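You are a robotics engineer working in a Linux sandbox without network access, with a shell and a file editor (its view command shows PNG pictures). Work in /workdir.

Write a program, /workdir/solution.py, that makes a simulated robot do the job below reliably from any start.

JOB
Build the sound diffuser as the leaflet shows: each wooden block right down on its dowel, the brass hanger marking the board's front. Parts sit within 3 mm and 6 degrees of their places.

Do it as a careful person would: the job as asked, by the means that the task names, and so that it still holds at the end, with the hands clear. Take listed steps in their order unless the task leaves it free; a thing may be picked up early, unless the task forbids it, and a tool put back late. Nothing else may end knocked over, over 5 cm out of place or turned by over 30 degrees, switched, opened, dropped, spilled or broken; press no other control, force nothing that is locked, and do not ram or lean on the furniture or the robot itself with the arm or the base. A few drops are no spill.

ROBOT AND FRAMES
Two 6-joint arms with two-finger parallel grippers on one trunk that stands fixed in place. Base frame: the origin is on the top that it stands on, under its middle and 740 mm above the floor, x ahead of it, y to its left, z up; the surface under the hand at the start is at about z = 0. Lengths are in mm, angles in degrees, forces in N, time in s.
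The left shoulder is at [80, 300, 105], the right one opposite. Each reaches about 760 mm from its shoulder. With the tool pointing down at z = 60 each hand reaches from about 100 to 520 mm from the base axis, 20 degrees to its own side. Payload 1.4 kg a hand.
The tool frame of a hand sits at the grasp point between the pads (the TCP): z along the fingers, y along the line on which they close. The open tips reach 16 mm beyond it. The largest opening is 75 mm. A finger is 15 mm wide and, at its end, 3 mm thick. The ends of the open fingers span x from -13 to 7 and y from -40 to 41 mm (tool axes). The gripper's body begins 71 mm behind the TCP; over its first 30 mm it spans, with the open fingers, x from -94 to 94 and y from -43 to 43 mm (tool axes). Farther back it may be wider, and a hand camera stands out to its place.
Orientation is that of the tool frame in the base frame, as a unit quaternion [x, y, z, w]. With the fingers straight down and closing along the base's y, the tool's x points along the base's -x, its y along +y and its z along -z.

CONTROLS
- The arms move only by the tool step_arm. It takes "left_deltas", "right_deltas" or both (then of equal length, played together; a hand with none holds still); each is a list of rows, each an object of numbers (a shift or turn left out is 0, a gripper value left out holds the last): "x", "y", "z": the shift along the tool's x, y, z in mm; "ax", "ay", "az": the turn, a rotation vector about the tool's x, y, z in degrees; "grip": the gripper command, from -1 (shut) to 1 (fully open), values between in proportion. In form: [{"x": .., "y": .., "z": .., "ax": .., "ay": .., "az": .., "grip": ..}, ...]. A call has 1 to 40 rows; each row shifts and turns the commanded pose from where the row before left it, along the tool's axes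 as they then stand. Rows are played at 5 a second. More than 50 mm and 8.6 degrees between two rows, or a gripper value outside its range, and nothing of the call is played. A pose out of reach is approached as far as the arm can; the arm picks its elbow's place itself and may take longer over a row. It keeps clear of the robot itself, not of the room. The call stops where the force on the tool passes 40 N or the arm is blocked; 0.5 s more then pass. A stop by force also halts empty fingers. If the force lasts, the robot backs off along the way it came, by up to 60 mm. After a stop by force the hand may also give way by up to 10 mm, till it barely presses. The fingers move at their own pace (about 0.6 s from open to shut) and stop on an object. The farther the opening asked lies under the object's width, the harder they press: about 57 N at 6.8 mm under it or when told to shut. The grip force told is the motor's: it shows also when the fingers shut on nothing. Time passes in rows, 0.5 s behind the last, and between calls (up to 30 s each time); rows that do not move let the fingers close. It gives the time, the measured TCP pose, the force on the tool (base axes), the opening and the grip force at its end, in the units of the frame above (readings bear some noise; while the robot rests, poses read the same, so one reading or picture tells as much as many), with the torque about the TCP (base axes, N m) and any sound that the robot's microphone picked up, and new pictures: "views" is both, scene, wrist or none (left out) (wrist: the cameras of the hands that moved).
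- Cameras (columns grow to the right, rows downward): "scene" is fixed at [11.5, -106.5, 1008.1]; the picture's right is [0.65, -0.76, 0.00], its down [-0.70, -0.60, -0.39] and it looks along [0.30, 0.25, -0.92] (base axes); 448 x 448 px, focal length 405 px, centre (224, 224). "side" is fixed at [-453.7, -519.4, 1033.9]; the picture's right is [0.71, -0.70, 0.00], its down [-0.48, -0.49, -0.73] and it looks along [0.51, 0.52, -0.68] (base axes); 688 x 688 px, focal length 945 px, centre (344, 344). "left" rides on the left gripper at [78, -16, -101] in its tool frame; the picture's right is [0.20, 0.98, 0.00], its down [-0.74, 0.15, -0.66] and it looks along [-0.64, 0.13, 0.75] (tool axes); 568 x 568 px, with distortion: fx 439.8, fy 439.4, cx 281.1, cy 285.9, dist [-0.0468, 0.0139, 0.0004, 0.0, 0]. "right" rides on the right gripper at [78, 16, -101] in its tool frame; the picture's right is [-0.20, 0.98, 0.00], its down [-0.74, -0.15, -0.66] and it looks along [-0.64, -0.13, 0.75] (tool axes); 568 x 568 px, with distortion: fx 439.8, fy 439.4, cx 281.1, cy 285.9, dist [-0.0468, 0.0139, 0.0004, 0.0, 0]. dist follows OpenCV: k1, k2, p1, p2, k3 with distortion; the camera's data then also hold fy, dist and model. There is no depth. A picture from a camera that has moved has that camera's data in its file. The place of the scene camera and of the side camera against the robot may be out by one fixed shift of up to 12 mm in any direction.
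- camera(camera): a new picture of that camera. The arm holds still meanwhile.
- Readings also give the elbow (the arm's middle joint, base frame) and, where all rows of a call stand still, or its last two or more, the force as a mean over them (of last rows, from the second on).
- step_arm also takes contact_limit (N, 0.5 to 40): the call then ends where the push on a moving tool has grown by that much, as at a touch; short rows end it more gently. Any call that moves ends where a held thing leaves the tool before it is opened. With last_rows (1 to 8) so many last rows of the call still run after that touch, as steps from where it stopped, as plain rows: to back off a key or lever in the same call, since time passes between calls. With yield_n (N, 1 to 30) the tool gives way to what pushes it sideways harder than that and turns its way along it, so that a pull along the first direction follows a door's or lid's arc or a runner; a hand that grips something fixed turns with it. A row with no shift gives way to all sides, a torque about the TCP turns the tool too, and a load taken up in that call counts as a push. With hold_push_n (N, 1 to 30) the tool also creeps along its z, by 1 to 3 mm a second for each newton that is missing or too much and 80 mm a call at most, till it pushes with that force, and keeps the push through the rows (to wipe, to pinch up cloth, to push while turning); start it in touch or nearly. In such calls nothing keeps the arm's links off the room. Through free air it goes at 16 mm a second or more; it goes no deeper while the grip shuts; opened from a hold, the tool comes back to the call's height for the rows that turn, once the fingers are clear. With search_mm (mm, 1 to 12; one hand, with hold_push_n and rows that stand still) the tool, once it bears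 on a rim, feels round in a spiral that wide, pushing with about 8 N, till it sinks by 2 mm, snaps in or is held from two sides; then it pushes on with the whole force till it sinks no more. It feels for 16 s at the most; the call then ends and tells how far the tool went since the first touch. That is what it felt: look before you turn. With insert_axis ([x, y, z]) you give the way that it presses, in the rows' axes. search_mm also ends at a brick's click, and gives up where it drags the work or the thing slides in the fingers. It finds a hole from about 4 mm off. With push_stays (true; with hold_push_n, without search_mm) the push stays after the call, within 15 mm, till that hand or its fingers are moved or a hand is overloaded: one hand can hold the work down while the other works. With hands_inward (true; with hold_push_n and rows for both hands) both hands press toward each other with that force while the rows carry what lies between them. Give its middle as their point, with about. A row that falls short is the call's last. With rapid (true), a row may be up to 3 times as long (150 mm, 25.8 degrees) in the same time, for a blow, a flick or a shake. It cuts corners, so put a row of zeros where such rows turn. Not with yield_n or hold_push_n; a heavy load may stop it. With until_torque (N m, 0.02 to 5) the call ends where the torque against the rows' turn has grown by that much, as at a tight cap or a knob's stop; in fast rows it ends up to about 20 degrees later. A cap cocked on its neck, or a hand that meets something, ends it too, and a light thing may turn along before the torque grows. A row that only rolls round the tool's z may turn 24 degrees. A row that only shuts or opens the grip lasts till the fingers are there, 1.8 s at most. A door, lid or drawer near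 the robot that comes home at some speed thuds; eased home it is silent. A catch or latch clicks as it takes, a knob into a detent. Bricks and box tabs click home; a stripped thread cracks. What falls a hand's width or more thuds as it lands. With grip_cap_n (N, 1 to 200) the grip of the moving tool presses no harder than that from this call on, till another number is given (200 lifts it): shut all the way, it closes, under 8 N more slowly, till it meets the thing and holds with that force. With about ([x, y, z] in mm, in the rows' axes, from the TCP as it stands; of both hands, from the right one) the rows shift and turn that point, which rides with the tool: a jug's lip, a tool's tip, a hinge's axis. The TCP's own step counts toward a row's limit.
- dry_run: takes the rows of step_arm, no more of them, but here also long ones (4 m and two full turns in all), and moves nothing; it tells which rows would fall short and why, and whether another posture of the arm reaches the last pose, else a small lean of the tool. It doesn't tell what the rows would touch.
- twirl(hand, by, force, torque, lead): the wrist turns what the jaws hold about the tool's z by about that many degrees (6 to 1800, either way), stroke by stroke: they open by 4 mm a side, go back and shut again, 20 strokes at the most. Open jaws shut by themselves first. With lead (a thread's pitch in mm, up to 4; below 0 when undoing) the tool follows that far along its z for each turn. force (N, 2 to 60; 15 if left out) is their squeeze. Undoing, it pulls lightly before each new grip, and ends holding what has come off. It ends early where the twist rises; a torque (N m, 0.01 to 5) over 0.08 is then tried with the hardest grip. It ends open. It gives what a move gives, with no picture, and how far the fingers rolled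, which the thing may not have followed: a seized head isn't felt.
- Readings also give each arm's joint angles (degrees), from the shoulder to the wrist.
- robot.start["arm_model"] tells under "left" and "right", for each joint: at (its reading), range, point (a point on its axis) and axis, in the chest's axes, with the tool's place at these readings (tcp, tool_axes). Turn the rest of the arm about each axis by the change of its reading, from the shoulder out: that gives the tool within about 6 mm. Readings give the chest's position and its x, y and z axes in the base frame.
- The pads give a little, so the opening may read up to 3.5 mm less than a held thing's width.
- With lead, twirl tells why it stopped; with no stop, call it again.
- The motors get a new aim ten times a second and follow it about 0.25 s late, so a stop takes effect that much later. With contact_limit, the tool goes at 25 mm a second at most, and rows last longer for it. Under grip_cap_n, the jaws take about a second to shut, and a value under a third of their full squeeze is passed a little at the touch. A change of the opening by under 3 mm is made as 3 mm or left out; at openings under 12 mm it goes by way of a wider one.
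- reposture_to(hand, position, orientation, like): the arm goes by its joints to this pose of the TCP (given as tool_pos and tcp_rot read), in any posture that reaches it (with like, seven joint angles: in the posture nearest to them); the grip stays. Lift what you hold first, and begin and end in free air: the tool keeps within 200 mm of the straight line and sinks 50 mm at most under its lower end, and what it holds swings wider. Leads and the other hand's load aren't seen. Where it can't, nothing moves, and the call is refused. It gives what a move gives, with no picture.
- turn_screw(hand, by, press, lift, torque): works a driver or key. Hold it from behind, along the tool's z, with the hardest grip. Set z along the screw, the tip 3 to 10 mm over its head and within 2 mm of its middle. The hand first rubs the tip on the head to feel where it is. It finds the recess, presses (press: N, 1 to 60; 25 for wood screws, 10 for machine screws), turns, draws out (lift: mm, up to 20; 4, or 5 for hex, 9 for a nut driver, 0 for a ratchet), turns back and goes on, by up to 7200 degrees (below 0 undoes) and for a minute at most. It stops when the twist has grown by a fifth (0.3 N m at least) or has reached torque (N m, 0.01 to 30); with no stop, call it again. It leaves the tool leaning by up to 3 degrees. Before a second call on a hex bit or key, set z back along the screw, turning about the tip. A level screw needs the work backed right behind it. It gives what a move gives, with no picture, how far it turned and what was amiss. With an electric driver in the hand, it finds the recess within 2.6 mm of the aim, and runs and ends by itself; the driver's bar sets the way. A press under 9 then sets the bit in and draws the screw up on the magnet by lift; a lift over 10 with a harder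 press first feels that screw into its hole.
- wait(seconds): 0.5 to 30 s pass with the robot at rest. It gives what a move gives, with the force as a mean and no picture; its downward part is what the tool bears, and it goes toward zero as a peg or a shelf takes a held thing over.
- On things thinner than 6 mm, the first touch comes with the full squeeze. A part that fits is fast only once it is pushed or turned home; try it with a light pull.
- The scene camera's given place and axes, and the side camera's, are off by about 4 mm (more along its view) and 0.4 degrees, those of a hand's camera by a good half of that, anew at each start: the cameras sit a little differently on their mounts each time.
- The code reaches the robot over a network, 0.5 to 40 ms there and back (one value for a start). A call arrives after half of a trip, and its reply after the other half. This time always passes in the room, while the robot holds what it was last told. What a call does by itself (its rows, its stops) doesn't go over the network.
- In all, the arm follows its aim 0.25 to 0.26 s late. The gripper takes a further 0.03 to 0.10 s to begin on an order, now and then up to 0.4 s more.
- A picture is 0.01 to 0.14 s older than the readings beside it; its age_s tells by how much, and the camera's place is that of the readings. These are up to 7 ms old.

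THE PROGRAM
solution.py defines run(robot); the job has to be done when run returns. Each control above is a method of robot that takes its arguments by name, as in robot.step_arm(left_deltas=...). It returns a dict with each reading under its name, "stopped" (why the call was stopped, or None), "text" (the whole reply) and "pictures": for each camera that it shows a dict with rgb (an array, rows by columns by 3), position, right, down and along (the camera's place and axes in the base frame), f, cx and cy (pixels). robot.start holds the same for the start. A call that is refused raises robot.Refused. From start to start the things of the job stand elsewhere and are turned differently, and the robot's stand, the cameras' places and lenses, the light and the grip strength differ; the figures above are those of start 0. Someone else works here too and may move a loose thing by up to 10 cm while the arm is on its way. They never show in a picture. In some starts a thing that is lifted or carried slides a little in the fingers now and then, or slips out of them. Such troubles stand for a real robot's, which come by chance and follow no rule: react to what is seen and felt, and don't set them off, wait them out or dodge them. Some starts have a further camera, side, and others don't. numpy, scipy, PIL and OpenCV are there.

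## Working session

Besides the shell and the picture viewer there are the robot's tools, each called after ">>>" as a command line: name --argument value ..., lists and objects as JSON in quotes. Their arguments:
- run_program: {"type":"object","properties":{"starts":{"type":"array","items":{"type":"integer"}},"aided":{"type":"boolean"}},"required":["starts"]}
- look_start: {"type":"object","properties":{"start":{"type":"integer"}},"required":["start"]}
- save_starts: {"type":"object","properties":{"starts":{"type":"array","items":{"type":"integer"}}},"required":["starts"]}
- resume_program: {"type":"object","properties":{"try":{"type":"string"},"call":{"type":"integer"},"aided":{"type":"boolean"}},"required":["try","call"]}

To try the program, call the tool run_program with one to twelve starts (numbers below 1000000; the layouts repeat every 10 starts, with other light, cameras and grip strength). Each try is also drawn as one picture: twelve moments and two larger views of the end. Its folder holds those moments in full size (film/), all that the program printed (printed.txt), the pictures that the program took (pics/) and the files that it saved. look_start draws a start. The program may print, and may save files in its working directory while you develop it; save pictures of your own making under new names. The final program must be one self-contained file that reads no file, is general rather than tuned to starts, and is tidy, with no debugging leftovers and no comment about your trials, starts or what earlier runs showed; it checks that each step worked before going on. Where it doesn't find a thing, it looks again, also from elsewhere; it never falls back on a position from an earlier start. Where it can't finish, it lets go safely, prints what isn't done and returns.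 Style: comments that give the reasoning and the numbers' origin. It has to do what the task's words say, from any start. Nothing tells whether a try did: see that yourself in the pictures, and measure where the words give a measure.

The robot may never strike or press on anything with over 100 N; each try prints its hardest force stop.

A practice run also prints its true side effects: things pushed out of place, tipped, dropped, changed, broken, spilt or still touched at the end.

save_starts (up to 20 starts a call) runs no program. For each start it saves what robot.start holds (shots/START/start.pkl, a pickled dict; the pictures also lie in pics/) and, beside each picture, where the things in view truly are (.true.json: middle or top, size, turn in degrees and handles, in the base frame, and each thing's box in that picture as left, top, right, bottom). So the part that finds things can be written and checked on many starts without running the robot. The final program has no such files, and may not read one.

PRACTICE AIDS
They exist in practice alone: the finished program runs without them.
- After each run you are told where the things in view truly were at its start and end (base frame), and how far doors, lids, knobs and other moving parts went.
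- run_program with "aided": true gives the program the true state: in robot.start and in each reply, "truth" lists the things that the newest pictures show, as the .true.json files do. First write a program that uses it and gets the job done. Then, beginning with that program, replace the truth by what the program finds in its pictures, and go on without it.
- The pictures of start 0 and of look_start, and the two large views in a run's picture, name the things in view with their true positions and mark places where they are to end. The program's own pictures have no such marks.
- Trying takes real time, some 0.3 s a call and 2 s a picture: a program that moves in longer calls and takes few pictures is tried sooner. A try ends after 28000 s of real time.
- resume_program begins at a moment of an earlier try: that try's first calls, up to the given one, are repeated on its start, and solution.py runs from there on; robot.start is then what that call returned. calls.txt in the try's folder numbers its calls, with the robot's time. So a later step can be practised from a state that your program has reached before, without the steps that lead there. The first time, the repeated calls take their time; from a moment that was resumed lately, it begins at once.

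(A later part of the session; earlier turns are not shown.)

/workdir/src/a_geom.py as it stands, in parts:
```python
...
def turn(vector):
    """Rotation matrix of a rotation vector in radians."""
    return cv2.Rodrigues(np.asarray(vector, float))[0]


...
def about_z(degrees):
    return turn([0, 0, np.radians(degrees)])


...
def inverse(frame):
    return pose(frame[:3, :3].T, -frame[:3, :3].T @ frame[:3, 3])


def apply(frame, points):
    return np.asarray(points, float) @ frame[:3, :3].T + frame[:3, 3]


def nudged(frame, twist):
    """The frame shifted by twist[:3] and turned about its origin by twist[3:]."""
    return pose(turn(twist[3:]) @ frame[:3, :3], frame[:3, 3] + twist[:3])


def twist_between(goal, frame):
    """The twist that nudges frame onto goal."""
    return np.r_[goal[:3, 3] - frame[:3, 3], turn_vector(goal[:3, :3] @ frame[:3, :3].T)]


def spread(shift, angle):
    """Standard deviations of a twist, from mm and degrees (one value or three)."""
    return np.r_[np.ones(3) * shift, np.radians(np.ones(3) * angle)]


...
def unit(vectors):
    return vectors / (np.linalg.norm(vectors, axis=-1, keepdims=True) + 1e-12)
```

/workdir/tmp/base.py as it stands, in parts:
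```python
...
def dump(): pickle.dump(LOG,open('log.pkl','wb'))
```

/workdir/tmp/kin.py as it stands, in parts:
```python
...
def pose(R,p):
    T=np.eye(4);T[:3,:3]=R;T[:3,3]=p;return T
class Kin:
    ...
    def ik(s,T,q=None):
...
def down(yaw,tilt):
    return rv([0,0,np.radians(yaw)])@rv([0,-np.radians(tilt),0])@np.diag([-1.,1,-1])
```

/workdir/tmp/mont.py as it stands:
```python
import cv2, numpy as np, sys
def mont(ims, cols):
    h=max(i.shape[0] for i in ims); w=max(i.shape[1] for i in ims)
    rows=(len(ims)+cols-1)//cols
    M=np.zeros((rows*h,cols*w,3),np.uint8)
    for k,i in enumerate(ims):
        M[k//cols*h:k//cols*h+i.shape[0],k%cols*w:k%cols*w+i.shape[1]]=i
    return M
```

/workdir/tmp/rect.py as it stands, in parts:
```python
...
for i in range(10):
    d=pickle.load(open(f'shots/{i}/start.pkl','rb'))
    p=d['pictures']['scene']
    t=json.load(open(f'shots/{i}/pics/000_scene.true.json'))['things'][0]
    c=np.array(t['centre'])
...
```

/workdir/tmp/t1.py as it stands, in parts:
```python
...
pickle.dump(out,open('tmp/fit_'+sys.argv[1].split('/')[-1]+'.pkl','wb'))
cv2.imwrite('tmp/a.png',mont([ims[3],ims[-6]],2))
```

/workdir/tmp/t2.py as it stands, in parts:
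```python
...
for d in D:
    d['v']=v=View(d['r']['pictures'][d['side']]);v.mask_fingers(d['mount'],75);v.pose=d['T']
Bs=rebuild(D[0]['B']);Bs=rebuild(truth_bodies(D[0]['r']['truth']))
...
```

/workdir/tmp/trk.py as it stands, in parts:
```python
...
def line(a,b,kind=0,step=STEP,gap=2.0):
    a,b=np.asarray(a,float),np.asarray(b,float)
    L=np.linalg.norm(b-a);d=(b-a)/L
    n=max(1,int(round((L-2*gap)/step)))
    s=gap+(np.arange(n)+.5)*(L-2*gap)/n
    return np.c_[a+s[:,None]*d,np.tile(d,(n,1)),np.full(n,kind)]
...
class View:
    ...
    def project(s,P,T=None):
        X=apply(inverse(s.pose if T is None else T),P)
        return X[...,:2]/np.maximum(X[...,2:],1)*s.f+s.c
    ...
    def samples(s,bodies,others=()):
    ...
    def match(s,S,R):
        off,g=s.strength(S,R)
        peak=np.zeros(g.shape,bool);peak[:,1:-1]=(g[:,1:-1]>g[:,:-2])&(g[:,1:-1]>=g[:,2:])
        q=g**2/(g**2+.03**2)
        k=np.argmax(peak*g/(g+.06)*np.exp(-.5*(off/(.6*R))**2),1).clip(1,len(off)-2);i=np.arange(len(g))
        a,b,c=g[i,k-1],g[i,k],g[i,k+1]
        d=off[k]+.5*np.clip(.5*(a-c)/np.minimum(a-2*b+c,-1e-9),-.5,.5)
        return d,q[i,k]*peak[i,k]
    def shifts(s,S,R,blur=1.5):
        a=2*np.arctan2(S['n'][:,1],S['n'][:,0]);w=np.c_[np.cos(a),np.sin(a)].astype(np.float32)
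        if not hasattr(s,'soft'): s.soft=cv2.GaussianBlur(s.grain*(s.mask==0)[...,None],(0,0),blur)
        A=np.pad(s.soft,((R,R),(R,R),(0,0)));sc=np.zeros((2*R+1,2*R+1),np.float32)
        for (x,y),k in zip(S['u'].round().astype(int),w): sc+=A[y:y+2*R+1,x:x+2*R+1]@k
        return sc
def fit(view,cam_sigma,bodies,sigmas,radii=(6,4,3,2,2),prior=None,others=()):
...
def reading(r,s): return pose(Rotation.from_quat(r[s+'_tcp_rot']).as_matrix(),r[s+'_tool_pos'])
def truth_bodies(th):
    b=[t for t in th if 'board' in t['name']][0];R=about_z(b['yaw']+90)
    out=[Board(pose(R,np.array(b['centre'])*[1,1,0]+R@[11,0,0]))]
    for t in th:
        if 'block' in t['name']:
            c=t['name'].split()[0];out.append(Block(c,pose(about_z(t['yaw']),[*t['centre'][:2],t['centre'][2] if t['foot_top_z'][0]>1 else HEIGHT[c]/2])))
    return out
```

```bash
cd /workdir; python3 - <<'E'
import sys; sys.path.insert(0,'tmp')
from kin import *
st=pickle.load(open('shots/0/start.pkl','rb'))
k=Kin(st,'left')
print('min tilt; rows z (commanded), cols r from J1')
rs=list(range(120,561,40))
print('    ',' '.join('%4d'%r for r in rs))
for z in range(260,19,-20):
    o=[]
    for r in rs:
        for t in range(-20,50,2):
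            q,e=k.ik(pose(down(0,t),[60+r,300,z]))
            if e<.1 and np.degrees(q[3])<86.5 and np.degrees(q[2])>15: break
        o.append(t)
    print('%4d'%z,' '.join('%4d'%t for t in o))
E
cat > tmp/t4.py <<'E'
import sys; sys.path.insert(0,'tmp')
from trk import *
from mont import mont
import pickle,json
ims=[]
for i in (0,1,4,5,8,9):
    st=pickle.load(open(f'shots/{i}/start.pkl','rb'));v=View(st['pictures']['scene'])
    X,Y=np.meshgrid(np.arange(760,40,-1.5),np.arange(460,-360,-1.5),indexing='ij')
    U=v.project(np.dstack([X,Y,0*X])).astype(np.float32)
    im=cv2.remap(st['pictures']['scene']['rgb'][...,::-1],U[...,0],U[...,1],cv2.INTER_CUBIC)
    for x in range(100,701,100): cv2.line(im,(0,int((760-x)/1.5)),(20,int((760-x)/1.5)),(255,255,0),1);cv2.putText(im,str(x),(22,int((760-x)/1.5)),0,.4,(255,255,0))
    for y in range(-300,401,100): cv2.line(im,(int((460-y)/1.5),460),(int((460-y)/1.5),480),(255,255,0),1);cv2.putText(im,str(y),(int((460-y)/1.5),455),0,.4,(255,255,0))
    ims.append(im)
cv2.imwrite('tmp/a.png',mont(ims,3))
E
python3 tmp/t4.py
```

```text
min tilt; rows z (commanded), cols r from J1
      120  160  200  240  280  320  360  400  440  480  520  560
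 260   38   30   26   22   22   22   24   28   32   36   44   48
 240   32   24   20   18   18   18   20   24   28   34   40   48
 220   26   20   14   14   14   14   16   20   24   30   38   44
 200   20   12   10    8    8   10   12   16   20   26   34   42
 180   14    6    4    2    4    6   10   12   18   24   32   40
 160    4   -2   -2   -2    0    2    6   10   14   20   28   36
 140   -4   -8  -10   -8   -6   -2    2    6   12   18   26   34
 120  -16  -16  -16  -14  -10   -6   -2    4    8   16   24   32
 100  -20  -20  -20  -18  -14  -10   -6    0    6   12   20   30
  80  -20  -20  -20  -20  -18  -14   -8   -2    4   10   18   28
  60  -20  -20  -20  -20  -20  -18  -12   -6    0    8   16   26
  40  -20  -20  -20  -20  -20  -20  -14   -8   -2    6   16   24
  20  -20  -20  -20  -20  -20  -20  -18  -10   -4    4   14   22
```

View /workdir/tmp/a.png

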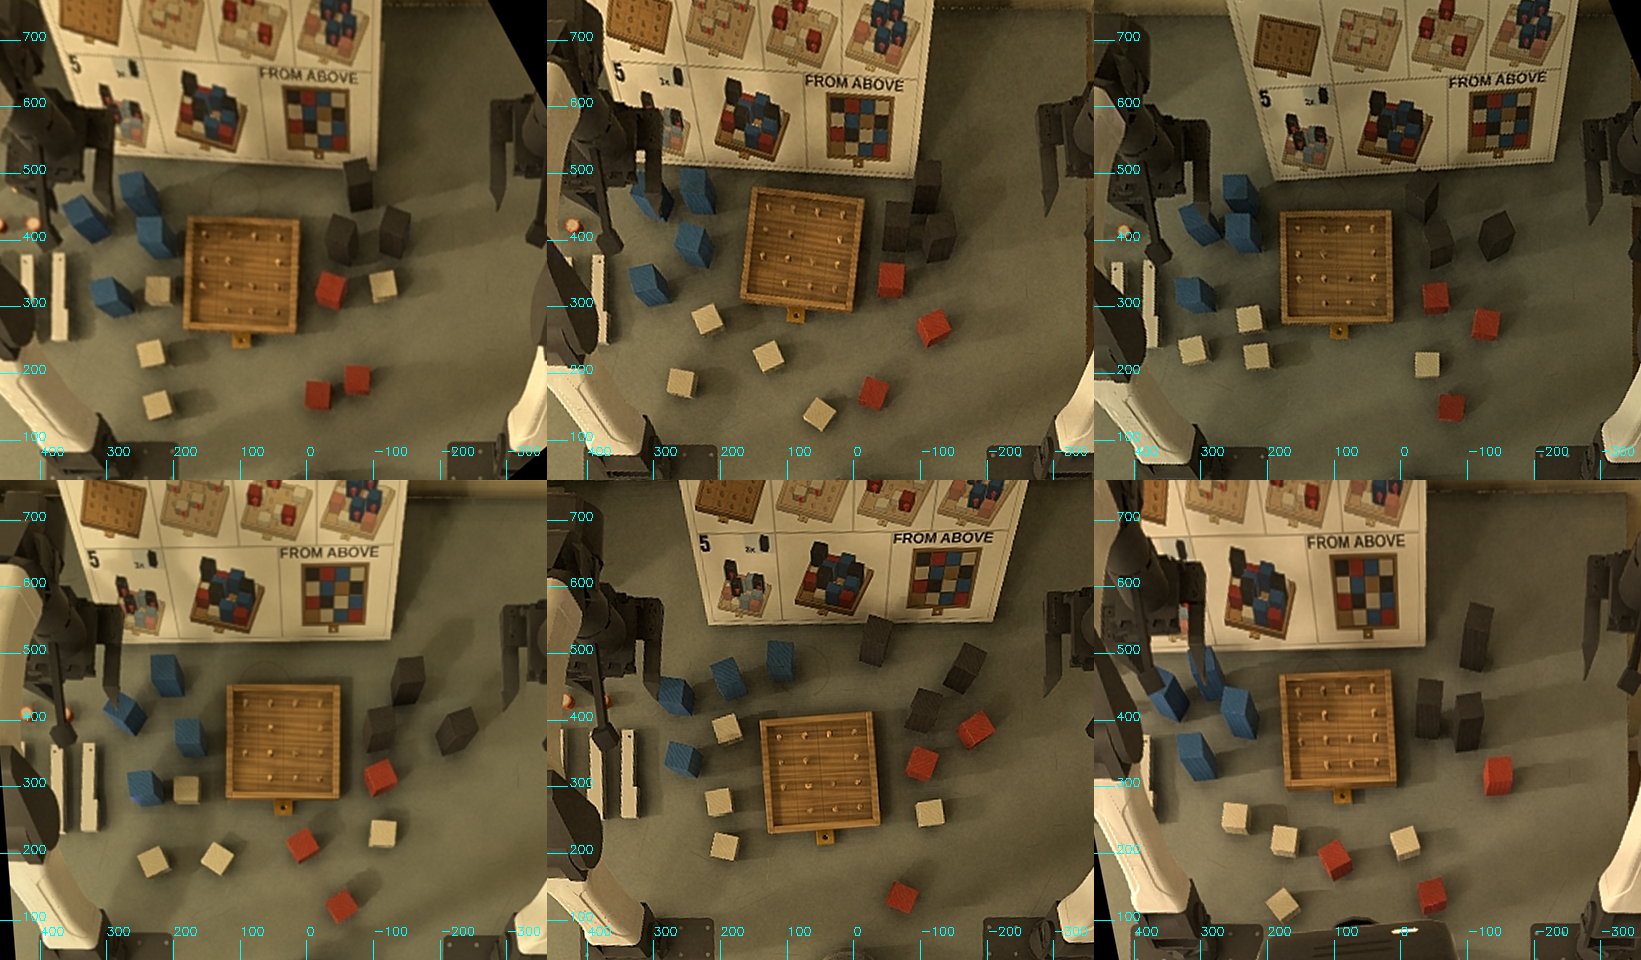

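```bash
cd /workdir; cat > tmp/t5.py <<'E'
import sys; sys.path.insert(0,'tmp')
from trk import *
from mont import mont
import pickle
np.set_printoptions(precision=1,suppress=True,linewidth=200)
D=pickle.load(open('tmp/fit_003b.pkl','rb'))
ims=[]
for side in ('left','right'):
    V=[View(d['r']['pictures'][side]) for d in D if d['side']==side]
    m=np.percentile([v.rgb for v in V],70,axis=0)
    if side=='right': m=m[:,::-1]
    im=(255*(m[185:400,60:510,::-1]/255)**.6).astype(np.uint8)
    ims.append(cv2.resize(im,None,fx=3,fy=3,interpolation=cv2.INTER_CUBIC))
cv2.imwrite('tmp/a.png',mont(ims,1))
E
python3 tmp/t5.py
```

```text
(no output)
```

View /workdir/tmp/a.png

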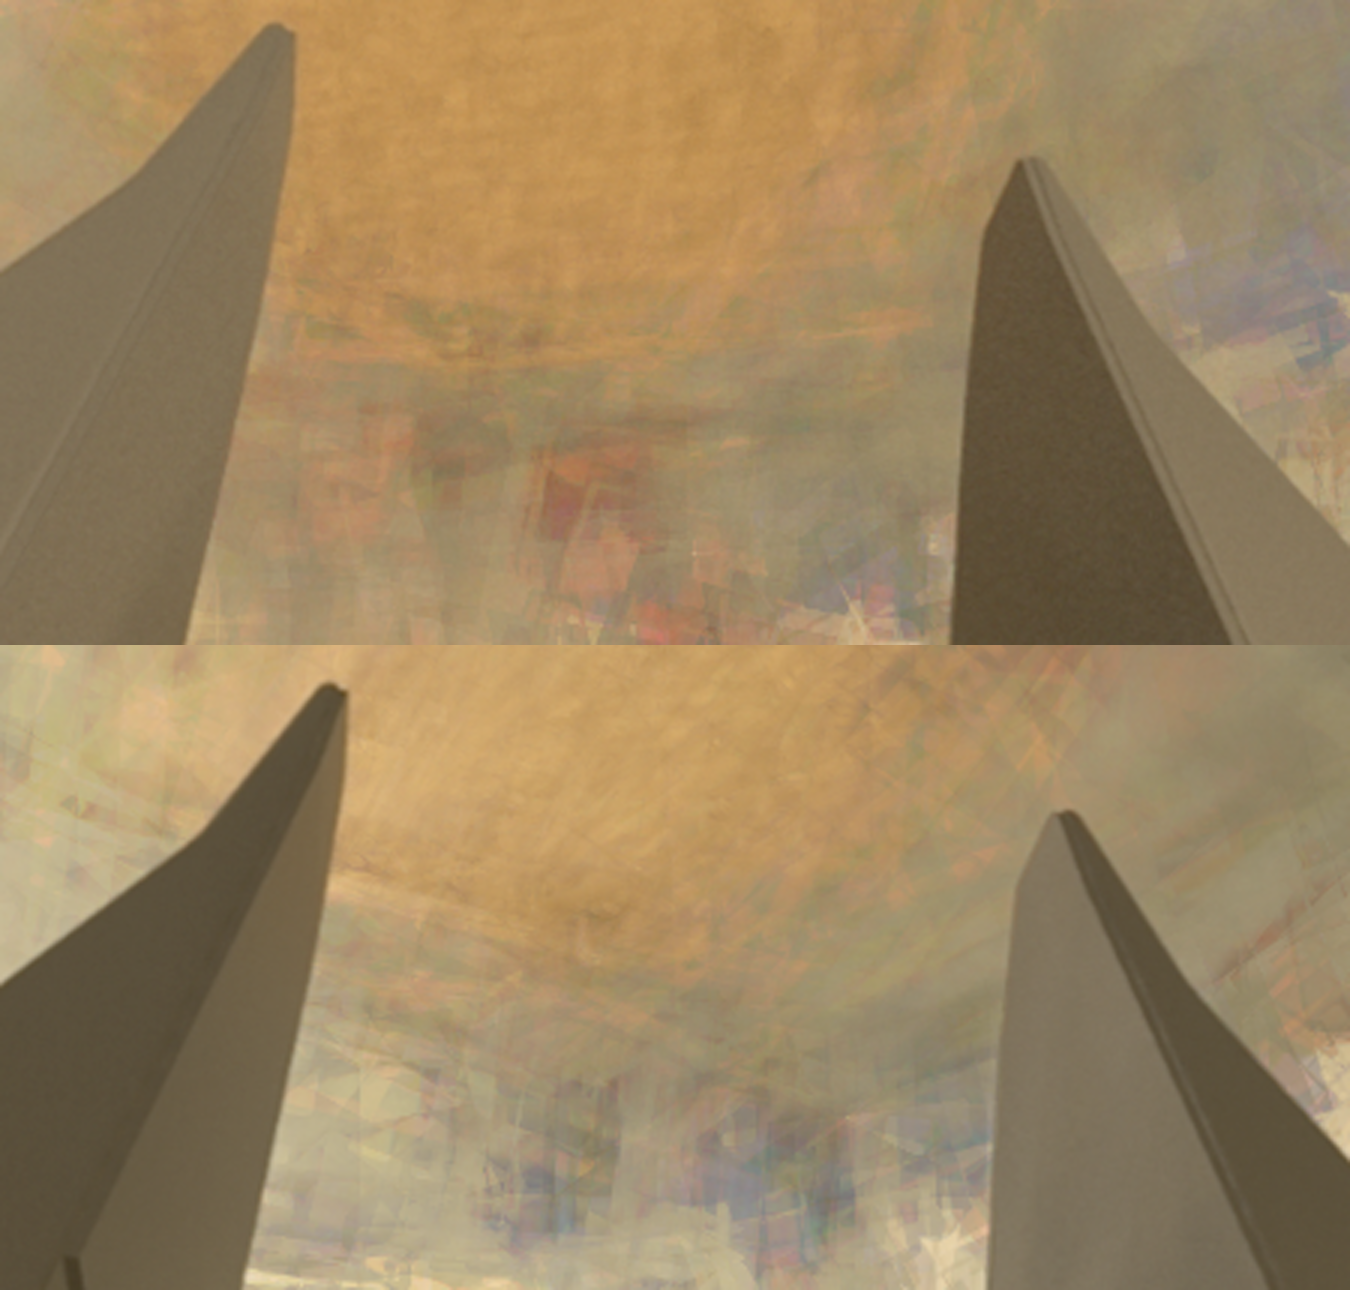

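```bash
cd /workdir; cat > tmp/t6.py <<'E'
import sys; sys.path.insert(0,'tmp')
from trk import *
from mont import mont
import pickle
from scipy.optimize import least_squares
np.set_printoptions(precision=1,suppress=True,linewidth=200)
D=pickle.load(open('tmp/fit_003b.pkl','rb'));d=D[0];v=View(d['r']['pictures']['left']);v.pose=d['mount']
z=lambda p:(np.array(p,float)+.5)/3-.5+[60,185]
def tri(a,b):
    r=least_squares(lambda X:np.r_[v.project([X[0],-37.5-X[1],X[2]])-z(a),v.project([X[0],37.5+X[1],X[2]])-z(b)],[0,0,0]);return r.x,r.fun
print(tri((130,180),(1150,330)),tri((262,27),(1046,162)),tri((296,35),(1018,162)),tri((293,120),(983,235)))
par=np.array([4.,16,-5,15.5,-22,-1,-38,-23, 5,2.5,15, 8,6,-18, 8,14,-40])
class Fing:
    boxes=[]
    def __init__(s,p): s.pose=np.eye(4);s.p=p
    def edges(s,eye):
        p=s.p;pad=[(p[2*k],0,p[2*k+1]) for k in range(4)];out=p[8:].reshape(3,3);E=[]
        for sg in(-1,1):
            for ch,ns in((pad,(4,6,6)),(out,(9,5))):
                ch=(np.array(ch)+[0,37.5,0])*[1,sg,1]
                for a,b,n in zip(ch[:-1],ch[1:],ns):
                    t=(np.arange(n)+1)/(n+1);E.append(np.c_[a+t[:,None]*(b-a),np.tile(unit(b-a),(n,1)),np.zeros(n)])
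        return np.vstack(E)
V=[]
for i in range(20):
    st=pickle.load(open(f'shots/{i}/start.pkl','rb'))
    for s in('left','right'):
        v=View(st['pictures'][s]);v.pose=inverse(reading(st,s))@v.pose;v.given=v.pose.copy();V.append(v)
sig=spread(1.5,.3)
for it in range(8):
    n=len(par);H=np.eye(n)*.05;g=np.zeros(n);info=[]
    for v in V:
        F=Fing(par)
        if it in(0,3):
            v.pose=v.given.copy();R=16;sc=v.shifts(v.samples([F]),R);y,x=np.unravel_index(sc.argmax(),sc.shape)
            v.pose=v.pose@pose(position=np.array([R-x,R-y,0])*125/v.f[0])
        S=fit(v,sig,[F],[spread(1e-4,1e-4)],(6,4,3),[v.given,np.eye(4)]);S=v.samples([F]);R=6 if it<3 else 3
        dd,q=v.match(S,R);w=q/(1+(dd/(R/3))**2)/.7**2;idx=S['idx']
        U=lambda P,T=None:(v.project(P[idx],T)*S['n']).sum(1)
        P=F.edges(0)[:,:3];u0=U(P)
        J=np.array([(U(Fing(par+1e-4*e).edges(0)[:,:3])-u0)/1e-4 for e in np.eye(n)]).T
        Jc=np.array([(U(P,nudged(v.pose,1e-5*e))-u0)/1e-5 for e in np.eye(6)]).T*sig
        sw=np.sqrt(w)[:,None];A=np.vstack([J*sw,np.zeros((6,n))]);C=np.vstack([Jc*sw,np.eye(6)]);b=np.r_[dd*sw[:,0],twist_between(v.given,v.pose)/sig]
        Q,_=np.linalg.qr(C);A-=Q@(Q.T@A);H+=A.T@A;g+=A.T@b
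        info.append(np.r_[np.median(abs(dd)),(q*np.exp(-.5*(dd/.8)**2)).mean(),twist_between(v.pose,v.given)*[1,1,1,57,57,57]])
    par=par+np.linalg.solve(H,g);info=np.array(info)
    print(par)
np.set_printoptions(precision=2)
print(par);print(info.mean(0),info.std(0),np.sort(info[:,1]))
E
python3 tmp/t6.py
```

```text
(array([ 2.7,  9.6, -6.5]), array([ 0.4, -2.2, -0.4,  2.5])) (array([ 4.5,  4.1, 18.2]), array([ 0.1, -0.7, -0.1,  0.8])) (array([ 4.8,  0.6, 17. ]), array([ 0. , -0.2, -0. ,  0.2])) (array([-5.8,  0.7, 17.6]), array([ 0. , -0.3, -0.1,  0.3]))
[  4.   15.8  -5.4  15.9 -18.6   0.5 -35.8 -24.6   6.4   2.2  15.1   7.6   6.3 -13.1  11.   13.  -40.4]
[  4.   16.   -5.3  15.7 -17.7   1.6 -35.4 -24.9   6.7   2.1  15.1   7.7   6.2 -13.5   9.9  14.8 -40.1]
[  4.   16.   -5.3  15.7 -17.8   1.5 -35.3 -24.9   6.7   2.1  15.1   7.8   6.3 -13.7   9.5  15.3 -39.9]
[  4.   15.7  -5.1  15.4 -17.5   1.3 -35.1 -25.1   6.8   2.1  15.1   7.9   6.3 -13.9   9.4  15.4 -39.9]
[  4.   15.5  -5.   15.3 -17.3   1.2 -35.  -25.1   6.9   2.1  15.1   7.9   6.4 -14.    9.4  15.5 -39.9]
[  4.   15.5  -5.   15.2 -17.3   1.2 -35.  -25.1   6.9   2.   15.1   7.9   6.4 -14.    9.3  15.5 -39.9]
[  4.   15.5  -5.   15.2 -17.3   1.2 -35.  -25.1   6.9   2.   15.1   7.9   6.4 -14.    9.3  15.5 -39.9]
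[  4.   15.5  -5.   15.2 -17.3   1.2 -35.  -25.1   6.9   2.   15.1   7.9   6.4 -14.    9.3  15.6 -39.9]
[  4.03  15.5   -4.97  15.24 -17.31   1.23 -35.03 -25.12   6.88   2.04  15.09   7.87   6.39 -13.96   9.32  15.55 -39.86]
[ 0.22  0.83  0.01  0.26  0.08 -0.01 -0.   -0.02] [0.07 0.09 1.98 1.22 1.67 0.26 0.11 0.15] [0.47 0.54 0.7  0.73 0.73 0.74 0.75 0.75 0.76 0.77 0.81 0.83 0.84 0.84 0.84 0.85 0.86 0.86 0.86 0.87 0.87 0.87 0.87 0.87 0.87 0.87 0.87 0.87 0.87 0.88 0.88 0.88 0.88 0.88 0.89 0.89 0.89 0.91 0.92
 0.93]
```

>>> save_starts --starts '[20,21,22,23,24,25,26,27,28,29,30,31,32,33,34,35,36,37,38,39]'

```text
shots/20: start.pkl, pics/000_scene.true.json, pics/000_right.true.json, pics/000_left.true.json, pics/000_side.true.json
shots/21: start.pkl, pics/000_scene.true.json, pics/000_right.true.json, pics/000_left.true.json, pics/000_side.true.json
shots/22: start.pkl, pics/000_scene.true.json, pics/000_right.true.json, pics/000_left.true.json, pics/000_side.true.json
shots/23: start.pkl, pics/000_scene.true.json, pics/000_right.true.json, pics/000_left.true.json, pics/000_side.true.json
shots/24: start.pkl, pics/000_scene.true.json, pics/000_right.true.json, pics/000_left.true.json, pics/000_side.true.json
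shots/25: start.pkl, pics/000_scene.true.json, pics/000_right.true.json, pics/000_left.true.json, pics/000_side.true.json
shots/26: start.pkl, pics/000_scene.true.json, pics/000_right.true.json, pics/000_left.true.json, pics/000_side.true.json
shots/27: start.pkl, pics/000_scene.true.json, pics/000_right.true.json, pics/000_left.true.json, pics/000_side.true.json
shots/28: start.pkl, pics/000_scene.true.json, pics/000_right.true.json, pics/000_left.true.json, pics/000_side.true.json
shots/29: start.pkl, pics/000_scene.true.json, pics/000_right.true.json, pics/000_left.true.json, pics/000_side.true.json
shots/30: start.pkl, pics/000_scene.true.json, pics/000_right.true.json, pics/000_left.true.json, pics/000_side.true.json
shots/31: start.pkl, pics/000_scene.true.json, pics/000_right.true.json, pics/000_left.true.json, pics/000_side.true.json
shots/32: start.pkl, pics/000_scene.true.json, pics/000_right.true.json, pics/000_left.true.json, pics/000_side.true.json
shots/33: start.pkl, pics/000_scene.true.json, pics/000_right.true.json, pics/000_left.true.json, pics/000_side.true.json
shots/34: start.pkl, pics/000_scene.true.json, pics/000_right.true.json, pics/000_left.true.json, pics/000_side.true.json
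shots/35: start.pkl, pics/000_scene.true.json, pics/000_right.true.json, pics/000_left.true.json, pics/000_side.true.json
shots/36: start.pkl, pics/000_scene.true.json, pics/000_right.true.json, pics/000_left.true.json, pics/000_side.true.json
shots/37: start.pkl, pics/000_scene.true.json, pics/000_right.true.json, pics/000_left.true.json, pics/000_side.true.json
shots/38: start.pkl, pics/000_scene.true.json, pics/000_right.true.json, pics/000_left.true.json, pics/000_side.true.json
shots/39: start.pkl, pics/000_scene.true.json, pics/000_right.true.json, pics/000_left.true.json, pics/000_side.true.json
```

>>> save_starts --starts '[40,41,42,43,44,45,46,47,48,49,50,51,52,53,54,55,56,57,58,59]'

```text
shots/40: start.pkl, pics/000_scene.true.json, pics/000_right.true.json, pics/000_left.true.json, pics/000_side.true.json
shots/41: start.pkl, pics/000_scene.true.json, pics/000_right.true.json, pics/000_left.true.json, pics/000_side.true.json
shots/42: start.pkl, pics/000_scene.true.json, pics/000_right.true.json, pics/000_left.true.json, pics/000_side.true.json
shots/43: start.pkl, pics/000_scene.true.json, pics/000_right.true.json, pics/000_left.true.json, pics/000_side.true.json
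shots/44: start.pkl, pics/000_scene.true.json, pics/000_right.true.json, pics/000_left.true.json, pics/000_side.true.json
shots/45: start.pkl, pics/000_scene.true.json, pics/000_right.true.json, pics/000_left.true.json, pics/000_side.true.json
shots/46: start.pkl, pics/000_scene.true.json, pics/000_right.true.json, pics/000_left.true.json, pics/000_side.true.json
shots/47: start.pkl, pics/000_scene.true.json, pics/000_right.true.json, pics/000_left.true.json, pics/000_side.true.json
shots/48: start.pkl, pics/000_scene.true.json, pics/000_right.true.json, pics/000_left.true.json, pics/000_side.true.json
shots/49: start.pkl, pics/000_scene.true.json, pics/000_right.true.json, pics/000_left.true.json, pics/000_side.true.json
shots/50: start.pkl, pics/000_scene.true.json, pics/000_right.true.json, pics/000_left.true.json, pics/000_side.true.json
shots/51: start.pkl, pics/000_scene.true.json, pics/000_right.true.json, pics/000_left.true.json, pics/000_side.true.json
shots/52: start.pkl, pics/000_scene.true.json, pics/000_right.true.json, pics/000_left.true.json, pics/000_side.true.json
shots/53: start.pkl, pics/000_scene.true.json, pics/000_right.true.json, pics/000_left.true.json, pics/000_side.true.json
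shots/54: start.pkl, pics/000_scene.true.json, pics/000_right.true.json, pics/000_left.true.json, pics/000_side.true.json
shots/55: start.pkl, pics/000_scene.true.json, pics/000_right.true.json, pics/000_left.true.json, pics/000_side.true.json
shots/56: start.pkl, pics/000_scene.true.json, pics/000_right.true.json, pics/000_left.true.json, pics/000_side.true.json
shots/57: start.pkl, pics/000_scene.true.json, pics/000_right.true.json, pics/000_left.true.json, pics/000_side.true.json
shots/58: start.pkl, pics/000_scene.true.json, pics/000_right.true.json, pics/000_left.true.json, pics/000_side.true.json
shots/59: start.pkl, pics/000_scene.true.json, pics/000_right.true.json, pics/000_left.true.json, pics/000_side.true.json
```

```bash
cd /workdir; cat > tmp/t7.py <<'E'
import sys,os; sys.path.insert(0,'tmp')
from trk import *
from mont import mont
import pickle,json
np.set_printoptions(precision=2,suppress=True,linewidth=200)
st_={};ims=[];errs=[];poses={}
for i in range(60):
    st=pickle.load(open(f'shots/{i}/start.pkl','rb'));v=View(st['pictures']['scene']);T0=v.pose.copy()
    B=truth_bodies(json.load(open(f'shots/{i}/pics/000_scene.true.json'))['things'])
    R=12;sc=v.shifts(v.samples(B),R);y,x=np.unravel_index(sc.argmax(),sc.shape)
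    v.pose=v.pose@pose(position=np.array([R-x,R-y,0])*1000/v.f[0])
    S=fit(v,spread(10,.4),B,[spread(1e-3,1e-3)]*len(B),(3,2,2),[T0]+[b.pose for b in B])
    errs.append(np.r_[twist_between(v.pose,T0)*[1,1,1,57,57,57],(x-R)*1000/v.f[0],(y-R)*1000/v.f[0],S['good'].mean(),len(B),'side' in st['pictures']]);poses[i]=v.pose
    X,Y=np.meshgrid(np.arange(100,480,5),np.arange(-230,300,5));U=v.project(np.dstack([X,Y,0*X])).reshape(-1,2).round().astype(int);U=U[((U>=0)&(U<448)).all(1)]
    l=np.log(cv2.GaussianBlur(v.rgb,(0,0),.7)+5);f=np.dstack([l[...,0]-l[...,1],l[...,2]-l[...,1],l[...,1]]);ref=np.median(f[U[:,1],U[:,0]],0);f=f-ref
    lab=np.zeros((448,448),np.uint8)
    names=['table','wood','white','red','blue','black']
    C=np.array(list(itertools.product((-1,1),repeat=3)))
    for b in sorted(B,key=lambda b:-np.linalg.norm(b.pose[:3,3]-v.pose[:3,3])+ (0 if isinstance(b,Block) else -1000)):
        P=C*b.half if isinstance(b,Block) else C*[82,82,10]+[0,0,13]
        cv2.fillConvexPoly(lab,cv2.convexHull(v.project(apply(b.pose,P)).round().astype(np.int32)),names.index(b.colour) if isinstance(b,Block) else 1)
    roi=np.zeros((448,448),np.uint8);cv2.fillConvexPoly(roi,v.project([[110,-230,0],[470,-230,0],[470,220,0],[110,220,0]]).round().astype(np.int32),1)
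    for k,n in enumerate(names):
        m=cv2.erode((lab==k).astype(np.uint8),np.ones((4,4),np.uint8))>0
        if k==0:m&=roi>0
        st_.setdefault(n,[]).append(np.percentile(f[m],[10,50,90],axis=0))
        if k==0: st_.setdefault('shadow',[]).append(np.percentile(f[m&(f[...,2]<np.percentile(f[m][:,2],4))],[10,50,90],axis=0))
    st_.setdefault('ref',[]).append(np.tile(ref,(3,1)))
    if i>=40: ims.append(cv2.resize(st['pictures']['scene']['rgb'][...,::-1],None,fx=.75,fy=.75,interpolation=cv2.INTER_AREA))
errs=np.array(errs);print(errs.mean(0),errs.std(0),errs.min(0),errs.max(0),sep='\n')
for n,a in st_.items():
    a=np.array(a);print(n,'p10',a[:,0].mean(0),'p50',a[:,1].mean(0),'p90',a[:,2].mean(0),'| median range',a[:,1].min(0),a[:,1].max(0))
pickle.dump(poses,open('tmp/scene_poses.pkl','wb'))
cv2.imwrite('tmp/a.png',mont(ims,5))
E
python3 tmp/t7.py
```

```text
[ 1.72 -0.4  -3.09 -0.13  0.08  0.01 -2.5  -2.15  0.79 15.    1.  ]
[4.45 4.83 4.14 0.18 0.19 0.22 6.62 5.42 0.03 0.   0.  ]
[-12.23  -9.87 -13.28  -0.5   -0.35  -0.47 -15.84 -14.18   0.71  15.     1.  ]
[11.86 10.46  6.33  0.2   0.62  0.5  12.17 11.89  0.84 15.    1.  ]
table p10 [-0.02 -0.04 -0.31] p50 [-0.    0.01  0.05] p90 [0.02 0.03 0.2 ] | median range [-0.01  0.    0.  ] [-0.    0.01  0.08]
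shadow p10 [-0.   -0.14 -0.9 ] p50 [ 0.03 -0.08 -0.64] p90 [ 0.07 -0.02 -0.52] | median range [ 0.01 -0.11 -0.73] [ 0.04 -0.05 -0.54]
wood p10 [ 0.23 -0.5  -0.33] p50 [ 0.27 -0.39 -0.02] p90 [ 0.3  -0.3   0.15] | median range [ 0.26 -0.42 -0.11] [ 0.28 -0.35  0.06]
white p10 [ 0.04 -0.12  0.11] p50 [ 0.06 -0.06  0.58] p90 [ 0.08 -0.02  0.66] | median range [ 0.02 -0.08  0.42] [ 0.07 -0.04  0.66]
red p10 [ 0.72 -0.27 -0.74] p50 [ 0.83 -0.21 -0.51] p90 [ 0.88 -0.14 -0.42] | median range [ 0.79 -0.25 -0.6 ] [ 0.85 -0.18 -0.41]
blue p10 [-0.42  0.3  -0.84] p50 [-0.37  0.45 -0.32] p90 [-0.21  0.49 -0.03] | median range [-0.41  0.41 -0.7 ] [-0.32  0.48 -0.14]
black p10 [ 0.05 -0.11 -1.11] p50 [ 0.07 -0.04 -0.74] p90 [ 0.1   0.01 -0.61] | median range [ 0.06 -0.06 -0.85] [ 0.08 -0.01 -0.65]
ref p10 [ 0.11 -0.39  4.48] p50 [ 0.11 -0.39  4.48] p90 [ 0.11 -0.39  4.48] | median range [ 0.03 -0.45  4.19] [ 0.15 -0.33  4.79]
```

View /workdir/tmp/a.png

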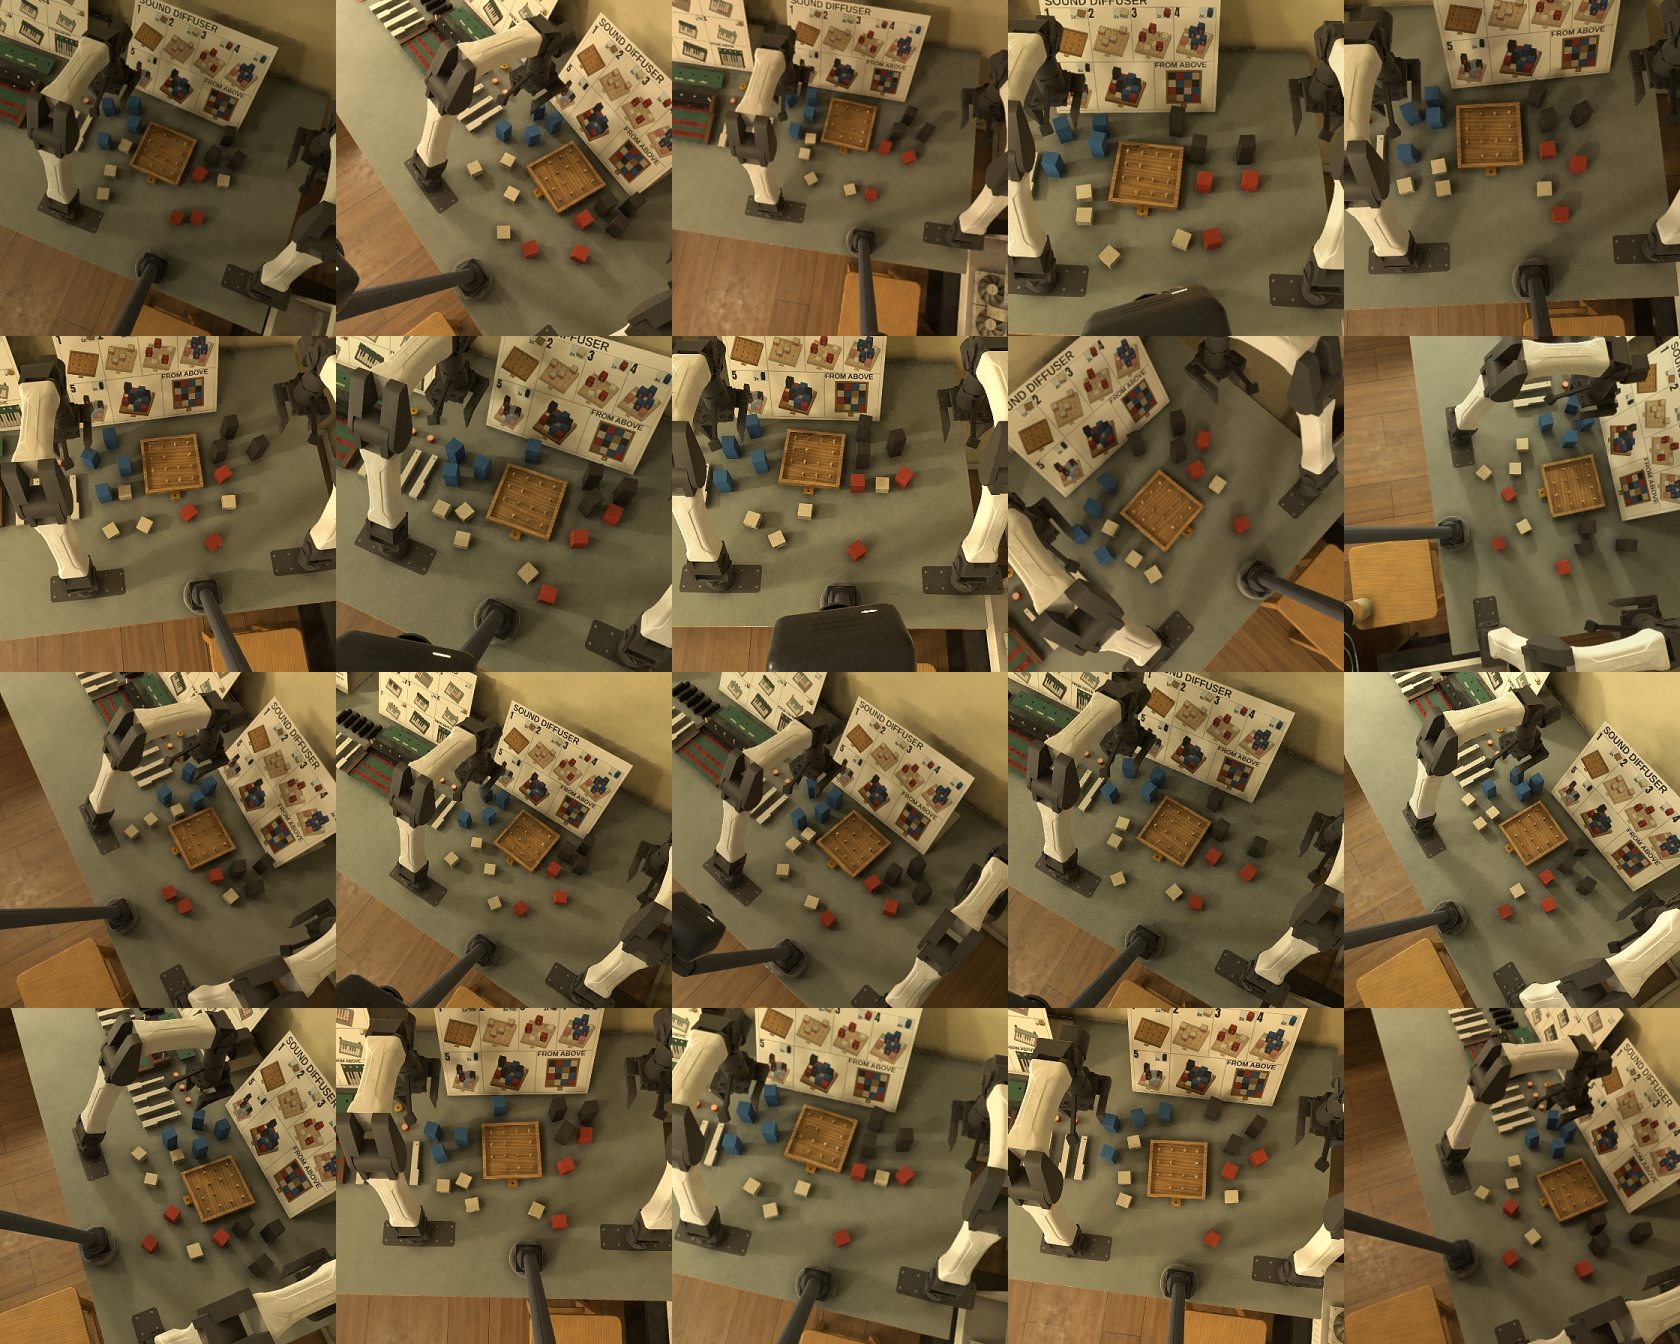

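```bash
cd /workdir; cat > tmp/t8.py <<'E'
import sys,os; sys.path.insert(0,'tmp')
from trk import *
from mont import mont
import pickle,json
from scipy.optimize import minimize
np.set_printoptions(precision=2,suppress=True,linewidth=200)
ims=[]
for i in (0,1,10,11,14,15,18,19,20,25):
    st=pickle.load(open(f'shots/{i}/start.pkl','rb'));V=[]
    if st['pictures']['side']['position'][1]>0: continue
    for c in('scene','side'):
        v=View(st['pictures'][c]);T0=v.pose.copy()
        B=truth_bodies(json.load(open(f'shots/{i}/pics/000_{c}.true.json'))['things'])
        R=18;sc=v.shifts(v.samples(B),R);y,x=np.unravel_index(sc.argmax(),sc.shape)
        v.pose=v.pose@pose(position=np.array([R-x,R-y,0])*np.linalg.norm(v.pose[:3,3]-B[0].pose[:3,3])/v.f[0])
        S=fit(v,spread(6,.25),B,[spread(1e-3,1e-3)]*len(B),(3,2,2),[T0]+[b.pose for b in B]);V.append(v)
    def warp(v,p,a,b,blur=0):
        A,Bb=np.meshgrid(a,b);T=pose(about_z(p[1])@turn([0,-np.radians(p[2]),0]),[p[0],0,0])
        U=v.project(apply(T,np.dstack([Bb,A,0*A]))).astype(np.float32);return cv2.remap(v.rgb,U[...,0],U[...,1],cv2.INTER_CUBIC)
    def cost(p,s):
        w=[cv2.GaussianBlur(warp(v,p,np.arange(150,-40,-2.),np.arange(230,30,-2.)).mean(2),(0,0),s).ravel() for v in V];return -np.corrcoef(*w)[0,1]
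    p=min(([x,y,l] for x in range(480,560,10) for y in(-4,0,4) for l in range(35,75,5)),key=lambda p:cost(p,3))
    for s in(3,1): p=minimize(cost,p,args=(s,),method='Nelder-Mead').x
    print(i,p,cost(p,1))
    if i in(0,11): ims.append(warp(V[1],p,np.arange(360,-140,-.7),np.arange(340,-30,-.7))[...,::-1].clip(0,255).astype(np.uint8))
cv2.imwrite('tmp/a.png',mont(ims,2))
E
python3 tmp/t8.py
```

```text
0 [499.83  -3.95  59.58] -0.9952870407015171
1 [492.11  -3.3   60.11] -0.9969749194538107
10 [500.08  -3.93  60.01] -0.9974941275888539
11 [491.12  -3.44  59.89] -0.9941937974009433
14 [504.06   3.93  60.06] -0.9944340597811677
18 [524.33  -0.    59.85] -0.721526677781282
19 [504.19  -0.    60.04] -0.6857258939200488
20 [500.15  -3.47  60.11] -0.9949507092589762
25 [520.99   0.    59.04] -0.9036377840247755
```

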